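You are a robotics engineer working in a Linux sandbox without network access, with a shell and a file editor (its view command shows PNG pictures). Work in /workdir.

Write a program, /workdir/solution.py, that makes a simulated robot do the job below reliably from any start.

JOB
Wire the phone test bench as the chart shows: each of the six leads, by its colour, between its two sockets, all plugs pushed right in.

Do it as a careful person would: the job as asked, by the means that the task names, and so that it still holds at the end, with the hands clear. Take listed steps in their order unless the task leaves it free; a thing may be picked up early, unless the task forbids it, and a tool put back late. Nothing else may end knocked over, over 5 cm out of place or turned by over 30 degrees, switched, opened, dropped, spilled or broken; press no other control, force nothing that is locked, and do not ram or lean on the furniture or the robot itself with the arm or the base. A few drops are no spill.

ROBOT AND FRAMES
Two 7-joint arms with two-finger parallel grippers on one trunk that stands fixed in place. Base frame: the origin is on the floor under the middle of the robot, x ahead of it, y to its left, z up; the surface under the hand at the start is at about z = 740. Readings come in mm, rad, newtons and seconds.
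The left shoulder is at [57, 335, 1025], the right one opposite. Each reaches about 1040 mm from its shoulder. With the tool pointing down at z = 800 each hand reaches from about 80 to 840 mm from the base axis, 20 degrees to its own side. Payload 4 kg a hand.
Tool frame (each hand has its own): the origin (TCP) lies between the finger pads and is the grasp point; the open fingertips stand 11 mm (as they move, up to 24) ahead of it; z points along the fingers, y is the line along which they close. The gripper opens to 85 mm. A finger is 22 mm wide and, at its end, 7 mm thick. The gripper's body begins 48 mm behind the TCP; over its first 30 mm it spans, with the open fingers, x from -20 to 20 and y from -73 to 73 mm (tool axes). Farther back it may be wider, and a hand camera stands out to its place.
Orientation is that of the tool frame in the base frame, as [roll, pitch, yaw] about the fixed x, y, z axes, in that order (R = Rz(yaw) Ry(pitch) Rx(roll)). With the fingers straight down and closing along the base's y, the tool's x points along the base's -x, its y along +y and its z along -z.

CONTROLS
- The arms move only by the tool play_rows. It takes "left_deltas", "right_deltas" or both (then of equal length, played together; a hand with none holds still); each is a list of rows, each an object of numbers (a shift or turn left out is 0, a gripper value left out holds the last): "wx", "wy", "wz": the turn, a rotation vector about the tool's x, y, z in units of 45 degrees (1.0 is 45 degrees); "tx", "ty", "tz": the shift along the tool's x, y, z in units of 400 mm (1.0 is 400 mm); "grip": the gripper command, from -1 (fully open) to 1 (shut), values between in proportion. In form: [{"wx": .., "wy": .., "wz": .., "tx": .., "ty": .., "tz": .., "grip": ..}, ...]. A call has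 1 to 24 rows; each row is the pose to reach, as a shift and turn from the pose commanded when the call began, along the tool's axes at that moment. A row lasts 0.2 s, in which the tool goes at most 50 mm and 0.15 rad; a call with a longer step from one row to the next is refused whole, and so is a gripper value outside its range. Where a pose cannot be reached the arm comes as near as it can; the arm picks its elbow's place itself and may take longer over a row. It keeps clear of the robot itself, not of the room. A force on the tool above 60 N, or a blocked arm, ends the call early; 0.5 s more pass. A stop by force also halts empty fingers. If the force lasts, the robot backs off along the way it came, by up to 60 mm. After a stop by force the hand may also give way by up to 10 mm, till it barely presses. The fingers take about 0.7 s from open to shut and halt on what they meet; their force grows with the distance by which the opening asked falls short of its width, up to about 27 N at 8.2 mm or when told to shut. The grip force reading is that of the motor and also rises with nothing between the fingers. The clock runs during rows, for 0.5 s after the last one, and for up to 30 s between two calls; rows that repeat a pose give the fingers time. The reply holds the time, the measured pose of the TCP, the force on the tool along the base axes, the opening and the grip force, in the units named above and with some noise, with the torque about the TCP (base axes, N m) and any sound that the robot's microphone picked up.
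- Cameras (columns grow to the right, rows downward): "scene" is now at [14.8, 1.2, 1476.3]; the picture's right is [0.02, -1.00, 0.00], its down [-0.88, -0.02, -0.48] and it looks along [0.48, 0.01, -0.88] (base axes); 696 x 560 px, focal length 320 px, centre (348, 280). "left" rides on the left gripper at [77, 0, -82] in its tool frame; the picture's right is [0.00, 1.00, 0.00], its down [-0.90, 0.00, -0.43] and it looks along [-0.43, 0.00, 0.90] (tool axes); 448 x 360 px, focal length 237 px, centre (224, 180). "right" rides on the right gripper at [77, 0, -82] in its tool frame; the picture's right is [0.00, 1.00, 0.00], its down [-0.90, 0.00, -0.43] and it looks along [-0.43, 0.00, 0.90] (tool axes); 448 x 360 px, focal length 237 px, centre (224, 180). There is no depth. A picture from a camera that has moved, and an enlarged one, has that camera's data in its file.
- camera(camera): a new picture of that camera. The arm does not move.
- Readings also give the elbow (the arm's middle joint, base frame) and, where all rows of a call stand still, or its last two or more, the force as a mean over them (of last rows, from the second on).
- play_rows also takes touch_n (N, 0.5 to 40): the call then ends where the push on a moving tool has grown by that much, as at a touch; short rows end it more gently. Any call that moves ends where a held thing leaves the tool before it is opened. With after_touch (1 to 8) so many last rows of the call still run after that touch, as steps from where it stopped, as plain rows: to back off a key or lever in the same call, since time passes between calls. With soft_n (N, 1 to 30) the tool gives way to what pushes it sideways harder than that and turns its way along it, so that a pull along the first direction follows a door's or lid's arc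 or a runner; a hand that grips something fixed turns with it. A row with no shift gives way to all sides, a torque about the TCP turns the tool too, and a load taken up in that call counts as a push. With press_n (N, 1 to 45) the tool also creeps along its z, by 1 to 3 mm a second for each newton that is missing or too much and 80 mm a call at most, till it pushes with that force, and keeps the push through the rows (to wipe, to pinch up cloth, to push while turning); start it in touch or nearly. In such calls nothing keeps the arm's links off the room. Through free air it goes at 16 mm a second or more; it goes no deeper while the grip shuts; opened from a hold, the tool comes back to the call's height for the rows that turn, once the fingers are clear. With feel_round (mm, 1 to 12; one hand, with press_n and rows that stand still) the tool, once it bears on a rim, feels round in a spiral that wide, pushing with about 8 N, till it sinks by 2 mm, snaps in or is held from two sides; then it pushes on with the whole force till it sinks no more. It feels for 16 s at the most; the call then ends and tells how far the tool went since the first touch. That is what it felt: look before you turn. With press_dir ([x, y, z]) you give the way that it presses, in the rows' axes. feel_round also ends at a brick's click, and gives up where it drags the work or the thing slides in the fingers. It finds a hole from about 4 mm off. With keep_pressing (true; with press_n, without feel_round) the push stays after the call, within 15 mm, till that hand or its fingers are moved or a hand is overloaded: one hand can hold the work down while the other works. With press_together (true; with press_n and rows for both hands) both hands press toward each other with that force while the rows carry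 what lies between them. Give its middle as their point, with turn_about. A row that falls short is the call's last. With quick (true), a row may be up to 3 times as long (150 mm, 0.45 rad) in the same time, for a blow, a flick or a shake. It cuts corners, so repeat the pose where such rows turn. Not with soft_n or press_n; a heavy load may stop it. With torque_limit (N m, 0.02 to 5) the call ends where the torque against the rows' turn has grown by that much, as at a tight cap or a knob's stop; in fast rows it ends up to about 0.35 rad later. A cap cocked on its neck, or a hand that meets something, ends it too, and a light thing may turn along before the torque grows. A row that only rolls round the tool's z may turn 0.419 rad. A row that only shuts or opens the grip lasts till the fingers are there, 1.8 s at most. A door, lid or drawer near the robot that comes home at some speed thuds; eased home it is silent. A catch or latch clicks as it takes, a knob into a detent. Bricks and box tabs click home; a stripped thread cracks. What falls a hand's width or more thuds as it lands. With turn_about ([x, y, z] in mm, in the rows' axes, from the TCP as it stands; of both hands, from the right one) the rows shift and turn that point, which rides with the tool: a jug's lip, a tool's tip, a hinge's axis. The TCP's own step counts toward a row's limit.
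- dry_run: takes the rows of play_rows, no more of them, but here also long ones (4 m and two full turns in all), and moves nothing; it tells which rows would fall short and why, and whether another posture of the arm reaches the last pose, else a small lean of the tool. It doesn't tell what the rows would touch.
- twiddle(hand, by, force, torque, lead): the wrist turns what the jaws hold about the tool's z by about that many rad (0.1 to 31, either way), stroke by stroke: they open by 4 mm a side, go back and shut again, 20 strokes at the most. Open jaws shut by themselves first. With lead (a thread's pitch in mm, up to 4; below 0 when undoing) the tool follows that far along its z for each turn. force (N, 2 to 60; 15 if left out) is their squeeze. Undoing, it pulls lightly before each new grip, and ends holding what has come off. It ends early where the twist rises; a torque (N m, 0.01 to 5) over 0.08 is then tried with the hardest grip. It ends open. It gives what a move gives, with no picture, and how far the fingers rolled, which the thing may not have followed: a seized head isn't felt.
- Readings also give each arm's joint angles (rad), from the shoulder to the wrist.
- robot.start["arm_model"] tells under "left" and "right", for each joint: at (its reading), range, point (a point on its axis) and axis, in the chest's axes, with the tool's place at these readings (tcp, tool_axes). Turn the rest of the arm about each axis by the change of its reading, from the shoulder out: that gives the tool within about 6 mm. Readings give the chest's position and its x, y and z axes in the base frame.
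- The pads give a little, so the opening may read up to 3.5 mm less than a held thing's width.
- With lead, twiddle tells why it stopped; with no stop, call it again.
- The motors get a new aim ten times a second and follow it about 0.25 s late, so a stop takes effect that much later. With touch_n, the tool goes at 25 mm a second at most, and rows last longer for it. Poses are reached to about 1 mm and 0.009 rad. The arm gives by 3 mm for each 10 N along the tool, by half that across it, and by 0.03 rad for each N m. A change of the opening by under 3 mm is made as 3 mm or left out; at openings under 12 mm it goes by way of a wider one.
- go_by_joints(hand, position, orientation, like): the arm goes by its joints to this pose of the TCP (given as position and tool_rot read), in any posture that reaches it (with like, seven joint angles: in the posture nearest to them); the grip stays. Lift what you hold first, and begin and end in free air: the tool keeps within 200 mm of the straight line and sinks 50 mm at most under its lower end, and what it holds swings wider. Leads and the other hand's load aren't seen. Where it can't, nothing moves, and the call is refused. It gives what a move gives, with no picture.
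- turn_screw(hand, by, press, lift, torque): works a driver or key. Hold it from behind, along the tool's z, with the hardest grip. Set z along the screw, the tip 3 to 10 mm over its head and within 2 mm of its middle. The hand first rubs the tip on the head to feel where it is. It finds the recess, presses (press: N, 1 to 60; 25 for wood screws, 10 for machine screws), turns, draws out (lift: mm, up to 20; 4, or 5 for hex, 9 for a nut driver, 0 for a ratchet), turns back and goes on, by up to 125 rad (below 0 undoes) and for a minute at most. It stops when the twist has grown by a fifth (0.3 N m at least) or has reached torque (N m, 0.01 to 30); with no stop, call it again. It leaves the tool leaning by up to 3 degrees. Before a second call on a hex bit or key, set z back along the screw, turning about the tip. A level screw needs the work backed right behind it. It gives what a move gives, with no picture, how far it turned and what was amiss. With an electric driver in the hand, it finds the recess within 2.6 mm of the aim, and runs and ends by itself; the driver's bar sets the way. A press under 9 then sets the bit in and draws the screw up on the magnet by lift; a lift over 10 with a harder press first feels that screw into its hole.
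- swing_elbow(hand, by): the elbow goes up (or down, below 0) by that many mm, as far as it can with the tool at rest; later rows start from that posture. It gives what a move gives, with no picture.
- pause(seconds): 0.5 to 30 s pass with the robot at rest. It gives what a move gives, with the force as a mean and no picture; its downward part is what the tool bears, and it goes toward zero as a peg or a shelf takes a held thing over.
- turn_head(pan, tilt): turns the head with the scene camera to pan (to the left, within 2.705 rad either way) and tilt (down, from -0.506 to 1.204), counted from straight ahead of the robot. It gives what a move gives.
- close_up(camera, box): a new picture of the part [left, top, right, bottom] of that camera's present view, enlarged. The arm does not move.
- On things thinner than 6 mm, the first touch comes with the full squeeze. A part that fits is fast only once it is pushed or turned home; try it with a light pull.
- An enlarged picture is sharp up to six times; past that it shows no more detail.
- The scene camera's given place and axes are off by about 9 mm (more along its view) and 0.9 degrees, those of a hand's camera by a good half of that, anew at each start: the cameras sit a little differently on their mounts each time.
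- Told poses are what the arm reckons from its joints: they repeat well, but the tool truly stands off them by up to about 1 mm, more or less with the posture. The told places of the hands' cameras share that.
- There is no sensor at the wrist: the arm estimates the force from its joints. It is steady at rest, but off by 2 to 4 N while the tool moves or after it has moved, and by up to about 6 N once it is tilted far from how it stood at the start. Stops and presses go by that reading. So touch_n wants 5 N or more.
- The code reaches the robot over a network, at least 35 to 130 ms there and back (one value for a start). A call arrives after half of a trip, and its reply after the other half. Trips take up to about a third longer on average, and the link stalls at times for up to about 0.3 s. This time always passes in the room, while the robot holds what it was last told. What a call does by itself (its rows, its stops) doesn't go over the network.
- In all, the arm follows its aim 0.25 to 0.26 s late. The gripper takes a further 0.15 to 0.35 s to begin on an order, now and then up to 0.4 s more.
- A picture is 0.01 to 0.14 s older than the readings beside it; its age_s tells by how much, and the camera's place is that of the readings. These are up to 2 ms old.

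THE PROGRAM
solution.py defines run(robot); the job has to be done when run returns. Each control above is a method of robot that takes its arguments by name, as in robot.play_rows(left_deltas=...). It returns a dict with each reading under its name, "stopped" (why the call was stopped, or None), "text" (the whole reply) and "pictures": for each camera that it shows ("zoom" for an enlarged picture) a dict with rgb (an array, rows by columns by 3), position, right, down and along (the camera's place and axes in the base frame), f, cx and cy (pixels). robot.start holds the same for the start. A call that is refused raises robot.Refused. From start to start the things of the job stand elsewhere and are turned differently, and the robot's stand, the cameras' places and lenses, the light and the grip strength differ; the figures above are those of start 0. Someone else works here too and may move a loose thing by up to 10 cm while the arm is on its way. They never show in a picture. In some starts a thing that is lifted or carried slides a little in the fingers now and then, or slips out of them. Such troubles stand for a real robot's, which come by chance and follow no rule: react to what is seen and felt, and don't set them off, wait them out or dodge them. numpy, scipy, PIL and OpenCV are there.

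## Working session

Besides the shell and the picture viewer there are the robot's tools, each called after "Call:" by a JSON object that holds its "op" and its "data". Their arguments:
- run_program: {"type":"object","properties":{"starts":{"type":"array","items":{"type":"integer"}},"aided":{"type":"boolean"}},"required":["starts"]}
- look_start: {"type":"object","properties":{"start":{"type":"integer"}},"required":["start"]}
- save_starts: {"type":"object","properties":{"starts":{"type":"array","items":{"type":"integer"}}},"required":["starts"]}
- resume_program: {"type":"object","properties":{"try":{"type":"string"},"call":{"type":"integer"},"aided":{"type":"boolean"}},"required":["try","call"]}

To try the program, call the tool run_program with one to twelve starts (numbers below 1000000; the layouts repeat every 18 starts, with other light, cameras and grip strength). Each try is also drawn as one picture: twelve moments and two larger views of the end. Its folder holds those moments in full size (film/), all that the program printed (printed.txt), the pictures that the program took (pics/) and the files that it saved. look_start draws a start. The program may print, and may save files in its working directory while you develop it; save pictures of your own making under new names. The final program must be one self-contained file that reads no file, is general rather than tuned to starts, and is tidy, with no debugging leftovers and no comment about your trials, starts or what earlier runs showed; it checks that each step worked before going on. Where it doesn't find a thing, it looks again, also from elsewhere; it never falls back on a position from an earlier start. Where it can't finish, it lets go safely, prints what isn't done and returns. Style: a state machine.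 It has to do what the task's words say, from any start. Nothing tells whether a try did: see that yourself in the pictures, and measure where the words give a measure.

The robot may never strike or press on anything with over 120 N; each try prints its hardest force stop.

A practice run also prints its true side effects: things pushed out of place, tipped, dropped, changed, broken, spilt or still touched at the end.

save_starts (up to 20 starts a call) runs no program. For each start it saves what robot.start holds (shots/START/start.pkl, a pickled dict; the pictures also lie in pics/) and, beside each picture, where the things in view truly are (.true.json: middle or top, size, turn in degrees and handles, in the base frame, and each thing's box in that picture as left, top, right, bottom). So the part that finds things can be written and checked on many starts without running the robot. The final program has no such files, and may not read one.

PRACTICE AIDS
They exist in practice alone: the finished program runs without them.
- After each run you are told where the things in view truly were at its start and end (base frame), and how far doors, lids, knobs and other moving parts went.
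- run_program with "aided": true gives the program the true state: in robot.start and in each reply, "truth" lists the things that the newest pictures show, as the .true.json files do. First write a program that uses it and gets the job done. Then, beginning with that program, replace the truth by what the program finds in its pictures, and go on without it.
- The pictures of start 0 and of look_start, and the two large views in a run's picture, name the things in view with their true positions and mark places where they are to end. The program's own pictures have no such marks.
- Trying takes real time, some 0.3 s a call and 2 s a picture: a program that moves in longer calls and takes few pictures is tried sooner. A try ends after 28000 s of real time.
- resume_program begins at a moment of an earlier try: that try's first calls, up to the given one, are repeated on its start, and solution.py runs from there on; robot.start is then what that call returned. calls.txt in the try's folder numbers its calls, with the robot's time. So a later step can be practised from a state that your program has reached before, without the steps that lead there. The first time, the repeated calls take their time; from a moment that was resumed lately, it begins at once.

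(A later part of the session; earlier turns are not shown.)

```bash
cd /workdir; ls; ls dev dev/src runs; wc -l dev/src/* dev/*.py; cat dev/src/10_base.py
```

```text
dev
pics
runs
shots
solution.py
start0
dev:
an1.py
ba0.py
cal0.pkl
dbg.py
e1.py
e2.py
e3.py
e4.py
kin0.py
lib0.py
lib1.py
mont.py
src
vis0.py

dev/src:
10_base.py
20_arm.py
30_bench.py

runs:
002_start0
003_start0
004_start0
005_start0
  206 dev/src/10_base.py
  275 dev/src/20_arm.py
  182 dev/src/30_bench.py
   39 dev/an1.py
   67 dev/ba0.py
   24 dev/dbg.py
   17 dev/e1.py
   22 dev/e2.py
    9 dev/e3.py
   19 dev/e4.py
   33 dev/kin0.py
   57 dev/lib0.py
   45 dev/lib1.py
   17 dev/mont.py
   23 dev/vis0.py
 1035 total
"""Wire the phone test bench: six leads, twelve plugs, one plug at a time.

The sockets face up and the plugs lie flat.  A plug is therefore taken by its
sides with the hand leaning back over its cord, turned upright, and pushed in
with the hand leaning the other way.  Lengths are in mm, in the base frame
unless a name says otherwise.
"""
from collections import namedtuple
from itertools import product

import cv2
import numpy as np
from scipy import ndimage, sparse
from scipy.optimize import least_squares
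from scipy.sparse.csgraph import dijkstra
from scipy.spatial.transform import Rotation

# ---------------------------------------------------------------- the equipment

X, Y, Z = np.eye(3)
TABLE_Z = 740.0

# A plug's frame: origin in the middle of the body's front face, x towards the
# tip, y across its width, z through its thickness.
Shape = namedtuple("Shape", "length width height pin pin_width pin_height neck")
SHAPES = {
    "banana": Shape(28.0, 11.0, 11.0, 16.0, 4.0, 4.0, 9.0),
    "usb_a": Shape(26.0, 16.0, 9.0, 9.0, 12.0, 4.5, 9.0),
    "usb_c": Shape(26.0, 13.0, 9.0, 7.0, 8.4, 2.6, 9.0),
}

# The bench's frame: origin on the table under the row of sockets, y along the row.
Socket = namedtuple("Socket", "kind y z")
SOCKETS = {
    "earth point": Socket("banana", 335.0, 30.0),
    "supply earth": Socket("banana", 245.0, 64.0),
    "supply minus": Socket("banana", 207.0, 64.0),
    "supply plus": Socket("banana", 169.0, 64.0),
    "supply usb": Socket("usb_a", 128.0, 64.0),
    "meter in": Socket("banana", 39.0, 46.0),
    "meter out": Socket("banana", -9.0, 46.0),
    "tester in": Socket("usb_a", -94.0, 31.5),
    "tester out": Socket("usb_a", -136.0, 31.5),
    "phone plus": Socket("banana", -223.0, 33.0),
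    "phone minus": Socket("banana", -265.0, 33.0),
    "phone usb": Socket("usb_c", -319.0, 33.0),
}
Case = namedtuple("Case", "right left back height paint")
CASES = [
    Case(308, 362, 45, 30, (70, 130, 85)),
    Case(104, 266, 125, 64, (205, 205, 195)),
    Case(-32, 62, 105, 46, (70, 70, 72)),
    Case(-156, -75, 65, 32, (100, 80, 160)),
    Case(-352, -198, 125, 33, (120, 125, 132)),
]
CASE_FRONT = -17.0
TABLE_EDGE = -265.0
TABLE_PAINT = (185, 152, 108)

# The wiring chart: each lead's two sockets, and the length of its cord.
Lead = namedtuple("Lead", "sockets length")
CHART = {
    "green": Lead(("earth point", "supply earth"), 250.0),
    "red": Lead(("supply plus", "meter in"), 270.0),
    "white": Lead(("supply usb", "tester in"), 345.0),
    "yellow": Lead(("meter out", "phone plus"), 355.0),
    "blue": Lead(("tester out", "phone usb"), 315.0),
    "black": Lead(("supply minus", "phone minus"), 590.0),
}
COLOUR_OF = {socket: colour for colour, lead in CHART.items() for socket in lead.sockets}


class Trouble(Exception):
    """A step did not work; the state machine decides how to go on."""


# --------------------------------------------------------------------- geometry

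def unit(v):
    v = np.asarray(v, float)
    return v / (np.linalg.norm(v, axis=-1, keepdims=True) + 1e-12)


def turn(axis, degrees):
    return Rotation.from_rotvec(np.radians(degrees) * unit(axis)).as_matrix()


def axes_from(x, z):
    """Right-handed axes with this x, and z as near to the given one as can be."""
    x = unit(x)
    y = unit(np.cross(z, x))
    return np.column_stack([x, y, np.cross(x, y)])


def rotation_vector(matrix):
    v = np.stack([matrix[..., 2, 1] - matrix[..., 1, 2], matrix[..., 0, 2] - matrix[..., 2, 0],
                  matrix[..., 1, 0] - matrix[..., 0, 1]], -1)
    cosine = np.trace(matrix, axis1=-2, axis2=-1) - 1
    return unit(v) * np.arctan2(np.linalg.norm(v, axis=-1), cosine)[..., None]


class Pose:
    """A position p and axes R."""

    def __init__(self, p, R):
        self.p, self.R = np.asarray(p, float), np.asarray(R, float)

    def __matmul__(self, other):
        return Pose(self.p + self.R @ other.p, self.R @ other.R)

    def __add__(self, shift):
        return Pose(self.p + shift, self.R)

    def inverse(self):
        return Pose(-self.R.T @ self.p, self.R.T)

    def at(self, *points):
        """Where a point, given as x, y, z, or an array of points of this frame is."""
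        return self.p + np.asarray(points if len(points) == 3 else points[0], float) @ self.R.T

    def steps_to(self, other, stride, swing):
        """Evenly spaced poses up to the other one, or that many if swing is None."""
        twist = Rotation.from_matrix(self.R.T @ other.R).as_rotvec()
        count = stride if swing is None else int(np.ceil(max(
            np.linalg.norm(other.p - self.p) / stride, np.linalg.norm(twist) / swing, 1e-3)))
        shares = np.arange(1, count + 1) / count
        turns = Rotation.from_rotvec(shares[:, None] * twist).as_matrix()
        return [Pose(self.p + s * (other.p - self.p), self.R @ T) for s, T in zip(shares, turns)]


DOWN = axes_from(-X, -Z)


# --------------------------------------------------------------------- pictures

class Picture:
    """A picture with its camera's pose, which can be set right by a calibration."""

    def __init__(self, data, error=np.zeros(6)):
        self.data = data
        self.rgb = np.asarray(data["rgb"])[..., :3]
        self.focal, self.centre = data["f"], np.array([data["cx"], data["cy"]])
        self.size = np.array(self.rgb.shape[1::-1])
        axes = np.column_stack([data["right"], data["down"], data["along"]])
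        self.told = Pose(data["position"], Rotation.from_matrix(axes).as_matrix())
        self.pose = self.told @ Pose(error[:3], Rotation.from_rotvec(error[3:]).as_matrix())

    def project(self, points):
        local = (np.asarray(points, float) - self.pose.p) @ self.pose.R
        return self.focal * local[..., :2] / np.maximum(local[..., 2:], 1.0) + self.centre

    def shows(self, points, border=0.0):
        pixels = self.project(points)
        return np.all((pixels > border) & (pixels < self.size - border), axis=-1)

    def mm_per_pixel(self, point):
        return (point - self.pose.p) @ self.pose.R[:, 2] / self.focal

    def sample(self, points, image=None):
        """The image's values where a two-dimensional array of points appears."""
        return sample(self.rgb if image is None else image, self.project(points))


def sample(image, pixels):
    where = (pixels - 0.5).astype(np.float32)
    return cv2.remap(image, where, None, cv2.INTER_LINEAR, borderMode=cv2.BORDER_REPLICATE)


def level_grid(corner, size, step):
    """Points of a level rectangle; the first index runs along x, the second along y."""
    xs, ys = np.arange(0, size[0] + 1e-6, step), np.arange(0, size[1] + 1e-6, step)
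    return corner + xs[:, None, None] * X + ys[None, :, None] * Y


def edge_field(image, blur, floor):
    """Each pixel's edge direction as (cos 2a, sin 2a), of length near 1 on a clear edge."""
    smooth = cv2.GaussianBlur(np.sqrt(image.astype(np.float32)), (0, 0), blur)
    down, right = np.gradient(smooth, axis=(0, 1))
    field = np.stack([(right ** 2 - down ** 2).sum(-1), (2 * right * down).sum(-1)], -1)
    return field / (np.linalg.norm(field, axis=-1, keepdims=True) + floor)


class Cameras:
    """Takes pictures and keeps what is known of each camera's mounting error."""

    def __init__(self, robot):
        self.robot = robot
        self.error = {name: np.zeros(6) for name in ("scene", "left", "right")}

    def whole(self, name):
        return Picture(self.robot.camera(camera=name)["pictures"][name], self.error[name])

    def enlarge(self, name, view, points):
        """A close-up of the part of that camera's present view that holds the points."""
        pixels = view.project(points)
        low, high = pixels.min(0), pixels.max(0)
        half = view.size * np.clip(np.max((high - low) / view.size), 1 / 6, 1) / 2
        middle = np.clip((low + high) / 2, half, view.size - half)
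        box = [round(float(v), 1) for v in np.r_[middle - half, middle + half]]
        return Picture(self.robot.close_up(camera=name, box=box)["pictures"]["zoom"], self.error[name])


def cube_round(point, half):
    return point + np.array(list(product((-1, 1), repeat=3))) * half
```

```bash
cd /workdir/dev; cat src/20_arm.py
```

```text
# ------------------------------------------------------------- arms and the room

FINGER_END = 23.5     # how far the nearly shut fingertips stand ahead of the TCP
FINGER_HALF = 11.0    # half a finger's width
JOINT_ROOM = np.array([1.0, 1.0, 1.0, 2.5, 1.0, 1.5, 1.0])   # weights of the joints' margins


def hand_balls(gap):
    """Balls (x, y, z, radius) in the tool frame that cover the hand; the fingertips first."""
    half = gap / 2
    fingers = [(7, half + 4, 19.5, 4), (6, half + 7, 10, 6.5), (6, half + 7, -5, 7),
               (6, half + 11, -22, 10), (4, half + 25, -27, 10), (5, half / 2 + 42, -46, 13),
               (4, half / 4 + 55, -66, 12)]
    balls = [(sx * x, sy * y, z, r) for x, y, z, r in fingers for sx in (-1, 1) for sy in (-1, 1)]
    for side in (-1, 1):
        balls += [(0, 20 * side, -66, 22), (-44, 9 * side, -92, 14), (-44, 9 * side, -110, 14),
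                  (56, 24 * side, -152, 28)]
    balls += [(0, 0, -95, 34), (0, 0, -125, 39), (0, 0, -165, 41), (0, 0, -210, 46), (0, 0, -255, 48),
              (81, 0, -98, 19), (55, 0, -113, 11)]
    return np.array(balls, float)


class Chain:
    """An arm's kinematics, for one posture or for an array of them."""

    def __init__(self, start, name):
        model = start["arm_model"][name]
        chest = Pose(start["chest position"], np.array(start["chest axes"]).T)
        self.rest, self.limits = np.array(model["at"]), np.array(model["range"])
        self.points, self.axes = chest.at(model["point"]), unit(np.array(model["axis"]) @ chest.R.T)
        self.tool = chest @ Pose(model["tcp"], Rotation.from_matrix(np.array(model["tool_axes"]).T).as_matrix())
        self.cross = np.array([np.cross(axis, -np.eye(3)) for axis in self.axes])

    def forward(self, q):
        """The tool's position and axes, and each joint's point and axis."""
        change = (np.asarray(q, float) - self.rest)[..., None, None]
        turns = np.eye(3) + np.sin(change) * self.cross + (1 - np.cos(change)) * (self.cross @ self.cross)
        R = np.broadcast_to(np.eye(3), change.shape[:-3] + (3, 3))
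        shift, points, axes = 0.0, [], []
        for i in range(7):
            points.append(R @ self.points[i] + shift)
            axes.append(R @ self.axes[i])
            R = R @ turns[..., i, :, :]
            shift = points[-1] - R @ self.points[i]
        return R @ self.tool.p + shift, R @ self.tool.R, np.stack(points, -2), np.stack(axes, -2)

    def solve(self, q, p, R, rounds, bounded=False):
        """Least joint motion to a pose, as the arm does it: postures, and how far they miss."""
        for _ in range(rounds):
            at, axes_now, points, axes = self.forward(q)
            columns = np.concatenate([np.cross(axes, at[..., None, :] - points) / 300, axes], -1)
            miss = np.concatenate([(p - at) / 300, rotation_vector(R @ axes_now.swapaxes(-1, -2))], -1)
            normal = columns.swapaxes(-1, -2) @ columns + 5e-4 * np.eye(6)
            step = (columns @ np.linalg.solve(normal, miss[..., None]))[..., 0]
            q = q + step / np.maximum(1, 2 * np.abs(step).max(-1, keepdims=True))
            if bounded:
                q = np.clip(q, *self.limits.T)
        return q, np.linalg.norm(miss, axis=-1)

    def margin(self, q):
        """How far a posture is from the joints' ends and from a straight elbow (rad)."""
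        room = np.minimum(q - self.limits[:, 0], self.limits[:, 1] - q) * JOINT_ROOM
        return np.minimum(room.min(-1), q[..., 3] - 0.3)

    def balls(self, q):
        """Balls that cover the upper arm and the forearm."""
        points = self.forward(q)[2]
        shoulder, elbow, wrist = points[..., 1:2, :], points[..., 3:4, :], points[..., 5:6, :]
        shares = np.array([[0.35], [0.68], [1.0]])
        centres = np.concatenate([shoulder + shares * (elbow - shoulder), elbow + shares * (wrist - elbow)], -2)
        return centres, np.full(6, 58.0)


class Room:
    """What hands and arms have to keep clear of, as boxes (low corner, high corner)."""

    def __init__(self):
        self.boxes = np.array([[(-90, -90, 0), (90, 90, 1600)]], float)

    def furnish(self, origin, plugged):
        """Put in the instruments, the standing plugs, the chart and the next workplaces."""
        boxes = [[(CASE_FRONT, c.right, 0), (c.back, c.left, c.height)] for c in CASES]
        boxes += [[(78, 108, 0), (108, 166, 80)], [(40, -352, 0), (125, -198, 47)],
                  [(125, -300, 0), (500, 330, 110)], [(170, -300, 0), (500, 330, 320)],
                  [(170, -1500, 0), (500, -620, 320)], [(150, 560, 0), (500, 1500, 320)],
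                  [(TABLE_EDGE, 545, 0), (500, 1500, 50)], [(-90, 590, 0), (500, 1500, 230)],
                  [(-110, -1500, 0), (500, -600, 80)]]
        for name in plugged:
            socket = SOCKETS[name]
            boxes.append([(-6, socket.y - 8, 0), (6, socket.y + 8, socket.z + 42)])
        self.boxes = np.concatenate([self.boxes[:1], np.array(boxes, float) + origin])

    def clearance(self, centres, radii, table=True):
        """The least gap between the balls (last axis but one of centres) and the room."""
        flat = centres.reshape(-1, 3)
        low, high = flat.min(0) - radii.max() - 60, flat.max(0) + radii.max() + 60
        gaps = centres[..., 2] - TABLE_Z if table else np.full(centres.shape[:-1], 1e3)
        for box in self.boxes[np.all((self.boxes[:, 0] < high) & (self.boxes[:, 1] > low), axis=1)]:
            outside = np.maximum(np.maximum(box[0] - centres, centres - box[1]), 0)
            gaps = np.minimum(gaps, np.sqrt((outside ** 2).sum(-1)))
        return (gaps - radii).min(-1)

    def hand_clearance(self, p, R, gap):
        """The same for a hand at these poses; its fingers may come down to the table."""
        balls = hand_balls(gap)
        centres = p[..., None, :] + balls[:, :3] @ R.swapaxes(-1, -2)
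        return np.minimum(self.clearance(centres[..., :12, :], balls[:12, 3], table=False),
                          self.clearance(centres[..., 12:, :], balls[12:, 3]))


class Arm:
    """One arm: its readings, the pose last commanded, and its moves."""

    def __init__(self, robot, name, room, cameras):
        self.robot, self.name, self.room, self.cameras = robot, name, room, cameras
        self.side = 1 if name == "left" else -1
        self.chain = Chain(robot.start, name)
        self.reading = robot.start
        self.aim = self.pose
        self.first_picture = robot.start["pictures"][name]
        self.mount = self.pose.inverse() @ Picture(self.first_picture).told
        self.other = None
        self.parked = False
        self.parking = Pose((330, 560 * self.side, 1130), turn(Z, 45 * self.side) @ DOWN)
        seed = np.array([-0.9, 0.4, -0.6, 1.7, 0.2, 1.2, 2.2])
        self.parking_posture = self.chain.solve(seed, self.parking.p, self.parking.R, 30, True)[0]

    @property
    def pose(self):
        rot = Rotation.from_euler("xyz", self.reading[self.name + "_tool_rot"])
        return Pose(self.reading[self.name + "_position"], rot.as_matrix())

    @property
    def joints(self):
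        return np.array(self.reading[self.name + "_joint angles"])

    @property
    def gap(self):
        return self.reading[self.name + "_finger_gap"]

    @property
    def force(self):
        return np.array(self.reading[self.name + "_wrist_force"])

    def play(self, poses, gap=None, **options):
        """Go through the poses, one a row; returns why the arm stopped short, or None."""
        for first in range(0, len(poses), 20):
            part, rows = poses[first:first + 20], []
            for pose in part:
                step = self.aim.inverse() @ pose
                values = np.r_[step.p / 400, Rotation.from_matrix(step.R).as_rotvec() / (np.pi / 4)]
                rows.append(dict(zip(("tx", "ty", "tz", "wx", "wy", "wz"), map(float, values))))
                if gap is not None:
                    rows[-1]["grip"] = float(np.clip(1 - gap / 42.5, -1, 1))
            self.reading = self.robot.play_rows(**{self.name + "_deltas": rows}, **options)
            self.parked = False
            self.aim = self.pose if self.reading["stopped"] else part[-1]
            if self.reading["stopped"]:
                return self.reading["stopped"]
        return None

    def rows_through(self, stations, stride, swing):
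        poses = [self.aim]
        for station in stations:
            poses += poses[-1].steps_to(station, stride, swing)
        return poses[1:]

    def move(self, *stations, stride=30.0, swing=0.12, rest=1, gap=None):
        """Move in straight lines through free air, and make sure of having arrived."""
        stop = self.play(self.rows_through(stations, stride, swing) + [stations[-1]] * rest, gap)
        if stop or np.linalg.norm(self.pose.p - stations[-1].p) > 8:
            self.aim = self.pose
            raise Trouble(f"the {self.name} arm did not arrive: {stop}")

    def set_gap(self, gap):
        self.play([self.aim], gap)

    def look(self, points):
        """A close-up of the points from the hand's camera, and the tool's pose in it."""
        camera = self.pose @ self.mount
        view = dict(self.first_picture, position=camera.p, **dict(zip(("right", "down", "along"), camera.R.T)))
        picture = self.cameras.enlarge(self.name, Picture(view, self.cameras.error[self.name]), points)
        return picture, picture.told @ self.mount.inverse()

    def body_clearance(self, q):
        """The least gap between the arm's links and the room or the other arm."""
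        centres, radii = self.chain.balls(q)
        p, R = self.chain.forward(q)[:2]
        hand = p[..., None, :] + np.array([[0, 0, -60.0], [0, 0, -170]]) @ R.swapaxes(-1, -2)
        others = np.vstack([self.other.chain.balls(self.other.joints)[0], self.other.chain.points[:2],
                            self.other.pose.at([(0, 0, -30), (0, 0, -160)])])
        apart = np.linalg.norm(np.concatenate([centres, hand], -2)[..., None, :] - others, axis=-1)
        return np.minimum(self.room.clearance(centres, radii), apart.min((-1, -2)) - 140)

    def postures(self, p, R, count):
        """Up to count elbow-up postures for each pose: the postures and their poses' indices."""
        rng = np.random.default_rng(count)
        seeds = rng.uniform([-1.2, 0.4, -1.7, 1.0, -2.6, -1.6, -2.6], [1.2, 1.4, 0.7, 2.3, 2.6, 1.6, 2.6],
                            (len(p) * count, 7))
        index = np.repeat(np.arange(len(p)), count)
        q, miss = self.chain.solve(seeds, p[index], R[index], 14, True)
        elbow = self.chain.forward(q)[2][:, 3]
        good = (miss < 2e-3) & (q[:, 1] > 0.15) & (np.abs(q[:, 2]) < 2.0) & (self.chain.margin(q) > 0.08)
        good &= (elbow[:, 2] > TABLE_Z + 270) & (elbow[:, 1] * self.side > 130)
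        return q[good], index[good]

    def swing_is_clear(self, start, end):
        """Whether going by the joints from one posture to another keeps off the room."""
        q = start + np.linspace(0, 1, 25)[:, None] * (end - start)
        p, R = self.chain.forward(q)[:2]
        hand = self.room.hand_clearance(p, R, 40.0)
        lowest = min(p[0, 2], p[-1, 2], TABLE_Z + 200) - 15
        return (hand.min() > min(hand[0], hand[-1], 30) - 8 and p[:, 2].min() > lowest
                and self.body_clearance(q).min() > 0)

    def swing(self, posture, depth=0):
        """Go by the joints, in several legs where the arm refuses a long one."""
        p, R = self.chain.forward(posture)[:2]
        angles = Rotation.from_matrix(R).as_euler("xyz")
        try:
            self.reading = self.robot.go_by_joints(hand=self.name, position=p.tolist(),
                                                   orientation=angles.tolist(), like=posture.tolist())
        except self.robot.Refused as refusal:
            if depth == 3:
                raise Trouble(f"the {self.name} arm refuses: {refusal}") from None
            self.swing((self.joints + posture) / 2, depth + 1)
            self.swing(posture, depth + 1)
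            return
        self.parked = False
        self.aim = self.pose if self.reading["stopped"] else Pose(p, R)
        if self.reading["stopped"]:
            raise Trouble(f"the {self.name} arm was stopped: {self.reading['stopped']}")

    def raised(self, posture):
        """The posture after lifting the hand to well above everything on the table."""
        p, R = self.chain.forward(posture)[:2]
        for height in np.linspace(p[2], max(p[2], TABLE_Z + 300), 6):
            higher, miss = self.chain.solve(posture, np.r_[p[:2], height], R, 4)
            if miss > 0.01 or self.chain.margin(higher) < 0.03:
                break
            posture = higher
        return posture

    def travel(self, posture):
        """Go to a posture through free air, by the first way that is clear."""
        here, high_here, high_there = self.joints, self.raised(self.joints), self.raised(posture)
        tucked = (high_here + high_there) / 2 - np.array([0, 0.45, 0, 0, 0, 0, 0])
        for way in ([], [high_there], [high_here], [high_here, high_there], [high_here, tucked, high_there]):
            legs = [here] + way + [posture]
            if all(self.swing_is_clear(a, b) for a, b in zip(legs, legs[1:])):
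                for leg in legs[1:]:
                    if np.abs(leg - self.joints).max() > 0.02:
                        self.swing(leg)
                return
        raise Trouble(f"no clear way for the {self.name} arm")

    def reach(self, pose):
        """Travel to a pose in the handiest posture; False if there is none."""
        q = self.postures(pose.p[None], pose.R[None], 60)[0]
        q = q[self.body_clearance(q) > 15] if len(q) else q
        if not len(q) or self.room.hand_clearance(pose.p, pose.R, 85.0) < 25:
            return False
        effort = np.abs(q - self.joints).max(1) - 2 * np.minimum(self.chain.margin(q), 0.3)
        try:
            self.travel(q[np.argmin(effort)])
        except Trouble:
            return False
        return True

    def park(self):
        if not self.parked:
            self.travel(self.parking_posture)
            self.parked = True
```

```bash
cd /workdir/dev; cat src/30_bench.py; cat dbg.py e4.py
```

```text
# -------------------------------------------------------------------- the bench

def socket_outline(kind):
    """Points, normals and part numbers of a socket's collar and of its metal rim."""
    if kind == "banana":
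        angles = np.arange(40) * np.pi / 20
        normals = np.tile(np.column_stack([np.cos(angles), np.sin(angles)]), (2, 1))
        return normals * np.repeat([8.45, 3.2], 40)[:, None], normals, np.repeat([0, 2], 40)
    rim = (3.5, 7.3) if kind == "usb_a" else (2.55, 5.45)
    points, normals, parts = [], [], []
    for (part, half), axis, sign in product(enumerate(((7.0, 11.3), rim)), (0, 1), (-1, 1)):
        along, across = np.eye(2)[1 - axis], sign * np.eye(2)[axis]
        for share in np.linspace(-0.8, 0.8, 10):
            points.append((across + share * along) * half)
            normals.append(across)
            parts.append(2 * part + axis)
    return np.array(points), np.array(normals), np.array(parts)


def socket_response(picture, place, kind, reach, step):
    """How well a socket's outline fits at each level shift of up to reach from the place."""
    points, normals, _ = socket_outline(kind)
    half = int(13 / step)
    margin = reach + half * step
    patch = picture.sample(level_grid(place - margin * (X + Y), (2 * margin, 2 * margin), step))
    field = edge_field(patch, 1.1, 0.03)
    stamp = np.zeros((2 * half + 1, 2 * half + 1, 2), np.float32)
    cells = np.round(points / step).astype(int) + half
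    doubled = np.column_stack([normals[:, 1] ** 2 - normals[:, 0] ** 2, 2 * normals[:, 0] * normals[:, 1]])
    np.add.at(stamp, (cells[:, 0], cells[:, 1]), doubled / len(points))
    return cv2.matchTemplate(field, stamp, cv2.TM_CCORR)


def centre_socket(picture, place, kind):
    """The exact middle of a socket that is nearly at the place, or None if it is not clear."""
    points, normals, parts = socket_outline(kind)
    image = cv2.GaussianBlur(picture.rgb.astype(np.float32), (0, 0), 0.7)
    offsets = np.linspace(-1.2, 1.2, 33)
    design = np.column_stack([normals, np.eye(4)[parts]])
    for _ in range(2):
        lines = np.pad(points[:, None] + normals[:, None] * offsets[:, None], ((0, 0), (0, 0), (0, 1)))
        change = np.diff(picture.sample(place + lines, image), axis=1)
        edges = np.where(parts[:, None] < 2, np.linalg.norm(change, axis=-1), np.maximum(-change[..., 2], 0))
        peaks = np.maximum(edges - 0.6 * edges.max(1, keepdims=True), 0) + 1e-9
        found = peaks @ (offsets[1:] + offsets[:-1]) / 2 / peaks.sum(1)
        weights = np.ones(len(points))
        for _ in range(5):
            fit = np.linalg.lstsq(design * weights[:, None], found * weights, rcond=None)[0]
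            weights = 1 / np.hypot(1, (found - design @ fit) / 0.12)
        place = place + np.r_[fit[:2], 0]
    return place if np.median(np.abs(found - design @ fit)) < 0.2 else None


class Bench:
    """Where the row of sockets is.  Sightings of it also calibrate the three cameras."""

    def __init__(self, cameras):
        self.cameras = cameras
        self.origin, self.yaw = None, 0.0
        self.offsets = np.zeros((len(SOCKETS), 3))
        self.sightings = []
        self.misfit = None

    def place(self, name):
        return self.places(self.origin, self.yaw, self.offsets)[list(SOCKETS).index(name)]

    @staticmethod
    def places(origin, yaw, offsets):
        layout = np.array([(0, socket.y, socket.z) for socket in SOCKETS.values()])
        return origin + (layout + offsets) @ turn(Z, yaw).T

    def find_roughly(self, picture):
        """Match the instruments' colours in a view from the head."""
        step, corner, inset = 3.0, np.array([300.0, -650, TABLE_Z + 35]), np.array([70.0, 400, 35])
        view = picture.sample(level_grid(corner, (650, 1300), step)).astype(np.float32)
        model = level_grid(-inset, (170, 810), step)
        paint = np.broadcast_to(np.float32(TABLE_PAINT), model.shape).copy()
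        for case in CASES:
            paint[(model[..., 0] > CASE_FRONT - 15) & (model[..., 0] < case.back)
                  & (model[..., 1] > case.right) & (model[..., 1] < case.left)] = case.paint

        def hues(image):
            logs = np.log(image + 10)
            return logs - 0.7 * logs.mean(-1, keepdims=True)

        match = cv2.matchTemplate(hues(view), hues(paint), cv2.TM_CCOEFF_NORMED)
        cell = np.unravel_index(match.argmax(), match.shape)
        if match.max() < 0.4:
            raise Trouble("the bench is not in view")
        self.origin = corner + np.r_[np.array(cell) * step, 0] + inset * (1, 1, -1)

    def sight(self, camera, picture, reach):
        """Find the sockets in a picture, first all together, then each by itself."""
        step = 0.4
        names = [name for name in SOCKETS if picture.shows(cube_round(self.place(name), (11, 13, 0))).all()]
        if len(names) < 2:
            return 0
        maps = [socket_response(picture, self.place(n), SOCKETS[n].kind, reach, step) for n in names]
        loose = [ndimage.maximum_filter(m, 13) for m in maps]
        spread = np.array([SOCKETS[name].y for name in names])
        spread = (spread - spread.mean()) / max(np.ptp(spread), 1) / step
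        best = None
        for stretch, slant in product((0, -6, 6, -12, 12, -18, 18), (0, -6, 6, -12, 12)):
            shifts = np.round(np.outer(spread, (slant, stretch))).astype(int)
            total = sum(ndimage.shift(m, -s, order=0) for m, s in zip(loose, shifts))
            total = ndimage.uniform_filter(total, 7)
            if best is None or total.max() > best[0]:
                best = total.max(), np.array(np.unravel_index(total.argmax(), total.shape)) + shifts
        count = 0
        for name, response, cell in zip(names, maps, best[1]):
            low = np.clip(cell - 10, 0, len(response) - 1)
            window = response[low[0]:low[0] + 21, low[1]:low[1] + 21]
            peak = low + np.unravel_index(window.argmax(), window.shape)
            place = centre_socket(picture, self.place(name) + np.r_[peak * step - reach, 0], SOCKETS[name].kind)
            if window.max() > 0.4 and place is not None:
                self.sightings.append((camera, list(SOCKETS).index(name), picture, picture.project(place)))
                count += 1
        if count:
            self.adjust()
        return count

    def adjust(self):
        """Fit the cameras' errors and the sockets' places to all sightings."""
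        names = list(self.cameras.error)
        camera = np.array([names.index(s[0]) for s in self.sightings])
        socket = np.array([s[1] for s in self.sightings])
        p, R = (np.array([getattr(s[2].told, part) for s in self.sightings]) for part in "pR")
        seen = np.array([(s[3] - s[2].centre) / s[2].focal for s in self.sightings])
        spread = np.array([[7, 7, 14, 0.012, 0.012, 0.012]] + [[4, 4, 9, 0.007, 0.007, 0.007]] * 2)
        noise = np.where(camera == 0, 0.5, 0.25)[:, None]

        def misses(values):
            errors = values[:18].reshape(3, 6) * spread
            points = self.places(values[18:21], values[21], values[22:].reshape(-1, 3))[socket]
            local = np.einsum("nij,ni->nj", R, points - p) - errors[camera, :3]
            local = Rotation.from_rotvec(-errors[camera, 3:]).apply(local)
            return local[:, :2] - seen * local[:, 2:]

        def residuals(values):
            scaled = misses(values) / noise
            return np.r_[(scaled / (1 + (scaled / 3) ** 2) ** 0.25).ravel(), values[:18],
                         (values[20] - TABLE_Z) / 3, values[21] / 2, values[22:] / 0.3]

        errors = np.array([self.cameras.error[name] for name in names]) / spread
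        values = least_squares(residuals, np.r_[errors.ravel(), self.origin, self.yaw, self.offsets.ravel()],
                               method="lm").x
        self.cameras.error = dict(zip(names, values[:18].reshape(3, 6) * spread))
        self.origin, self.yaw, self.offsets = values[18:21], values[21], values[22:].reshape(-1, 3)
        self.misfit = float(np.percentile(np.linalg.norm(misses(values), axis=1), 80))

    def survey_from_head(self):
        whole = self.cameras.whole("scene")
        self.find_roughly(whole)
        seen = 0
        for middle in (210, -210, 0):
            view = Picture(whole.data, self.cameras.error["scene"])
            picture = self.cameras.enlarge("scene", view, cube_round(self.origin + (0, middle, 45), (40, 165, 20)))
            seen += self.sight("scene", picture, 22)
        if seen < 6:
            raise Trouble("the head's camera does not find the sockets")

    def survey_from_hand(self, arm):
        """Look at the sockets with the wrist turned in several ways, one view of each group."""
        groups = [[(210, 0, 0, 240), (170, 0, -12, 240), (130, -15, -20, 240)],
                  [(150, 55, -5, 230), (190, 45, -15, 230), (110, 30, -25, 230)],
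                  [(-70, 0, -35, 230), (0, -25, -35, 230), (60, 0, -35, 230), (100, 0, -20, 230)],
                  [(90, -60, -10, 290), (150, -50, -15, 290), (40, -45, -25, 290)],
                  [(-190, -35, -30, 240), (-130, -45, -35, 260), (-60, -40, -30, 260), (30, -20, -15, 240)]]
        good_views = 0
        for group in groups:
            for along, yaw, pitch, distance in group:
                target = self.origin + (0, along * arm.side, 50)
                axes = turn(Z, yaw * arm.side) @ turn(Y, pitch) @ DOWN @ arm.mount.R
                if arm.reach(Pose(target - distance * axes[:, 2], axes) @ arm.mount.inverse()):
                    arm.play([arm.aim] * 2)
                    picture = arm.look(cube_round(target, (20, 105, 15)))[0]
                    good_views += self.sight(arm.name, picture, 14 if good_views else 34) >= 2
                    break
        if good_views < 3 or self.misfit > 1.0:
            raise Trouble(f"the {arm.name} camera does not find the sockets")




# ---- development only
import pickle as _pickle, time as _time, traceback as _tb
np.set_printoptions(precision=2, suppress=True, linewidth=200)
class Logged:
    def __init__(s, robot):
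        s._r = robot; s.start = robot.start; s.Refused = robot.Refused; s.log = []; s.clock = 0; s.t0=_time.time()
    def __getattr__(s, name):
        f = getattr(s._r, name)
        def call(**k):
            try: r = f(**k)
            except s.Refused as e:
                s.log.append((name, k, 'REFUSED ' + str(e))); print('   refused', name, e); raise
            s.clock = r.get('clock', s.clock)
            rr = dict(r)
            if 'pictures' in rr:
                rr['pictures'] = {c: dict(p, rgb=cv2.imencode('.png', np.asarray(p['rgb']))[1]) for c, p in rr['pictures'].items()}
            s.log.append((name, k, rr))
            if r.get('stopped'): print('   stopped', len(s.log), name, r['stopped'])
            return r
        return call
    def save(s, **extra):
        _pickle.dump(dict(start=s.start, log=s.log, **extra), open('log.pkl', 'wb'))
def run(robot):
    robot=Logged(robot); out={}
    try:
        room=Room(); cams=Cameras(robot); arms=[Arm(robot,n,room,cams) for n in ('left','right')]
        arms[0].other,arms[1].other=arms[1],arms[0]
        for a in arms: a.park(); print(a.joints,a.parking_posture)
        robot.turn_head(pan=0.0,tilt=0.95)
        b=Bench(cams); b.survey_from_head(); print('head',b.origin,b.yaw,len(b.sightings),b.misfit)
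        room.furnish(b.origin,[])
        for a in arms:
            b.survey_from_hand(a); a.park(); print(a.name,b.origin,b.yaw,len(b.sightings),b.misfit,robot.clock)
        for k,v in cams.error.items(): print(k,v[:3],np.degrees(v[3:]))
        print('offsets',b.offsets.T)
        w=cams.whole('scene')
        for y in (340,0,-340): cams.enlarge('scene',w,cube_round(b.origin+(-75,y,10),(215,200,0)))
        cams.enlarge('scene',w,cube_round(b.origin+(280,20,140),(90,230,120)))
        out=dict(origin=b.origin,yaw=b.yaw,offsets=b.offsets,error=cams.error)
        print('real',_time.time()-robot.t0)
    finally: robot.save(**out)
```

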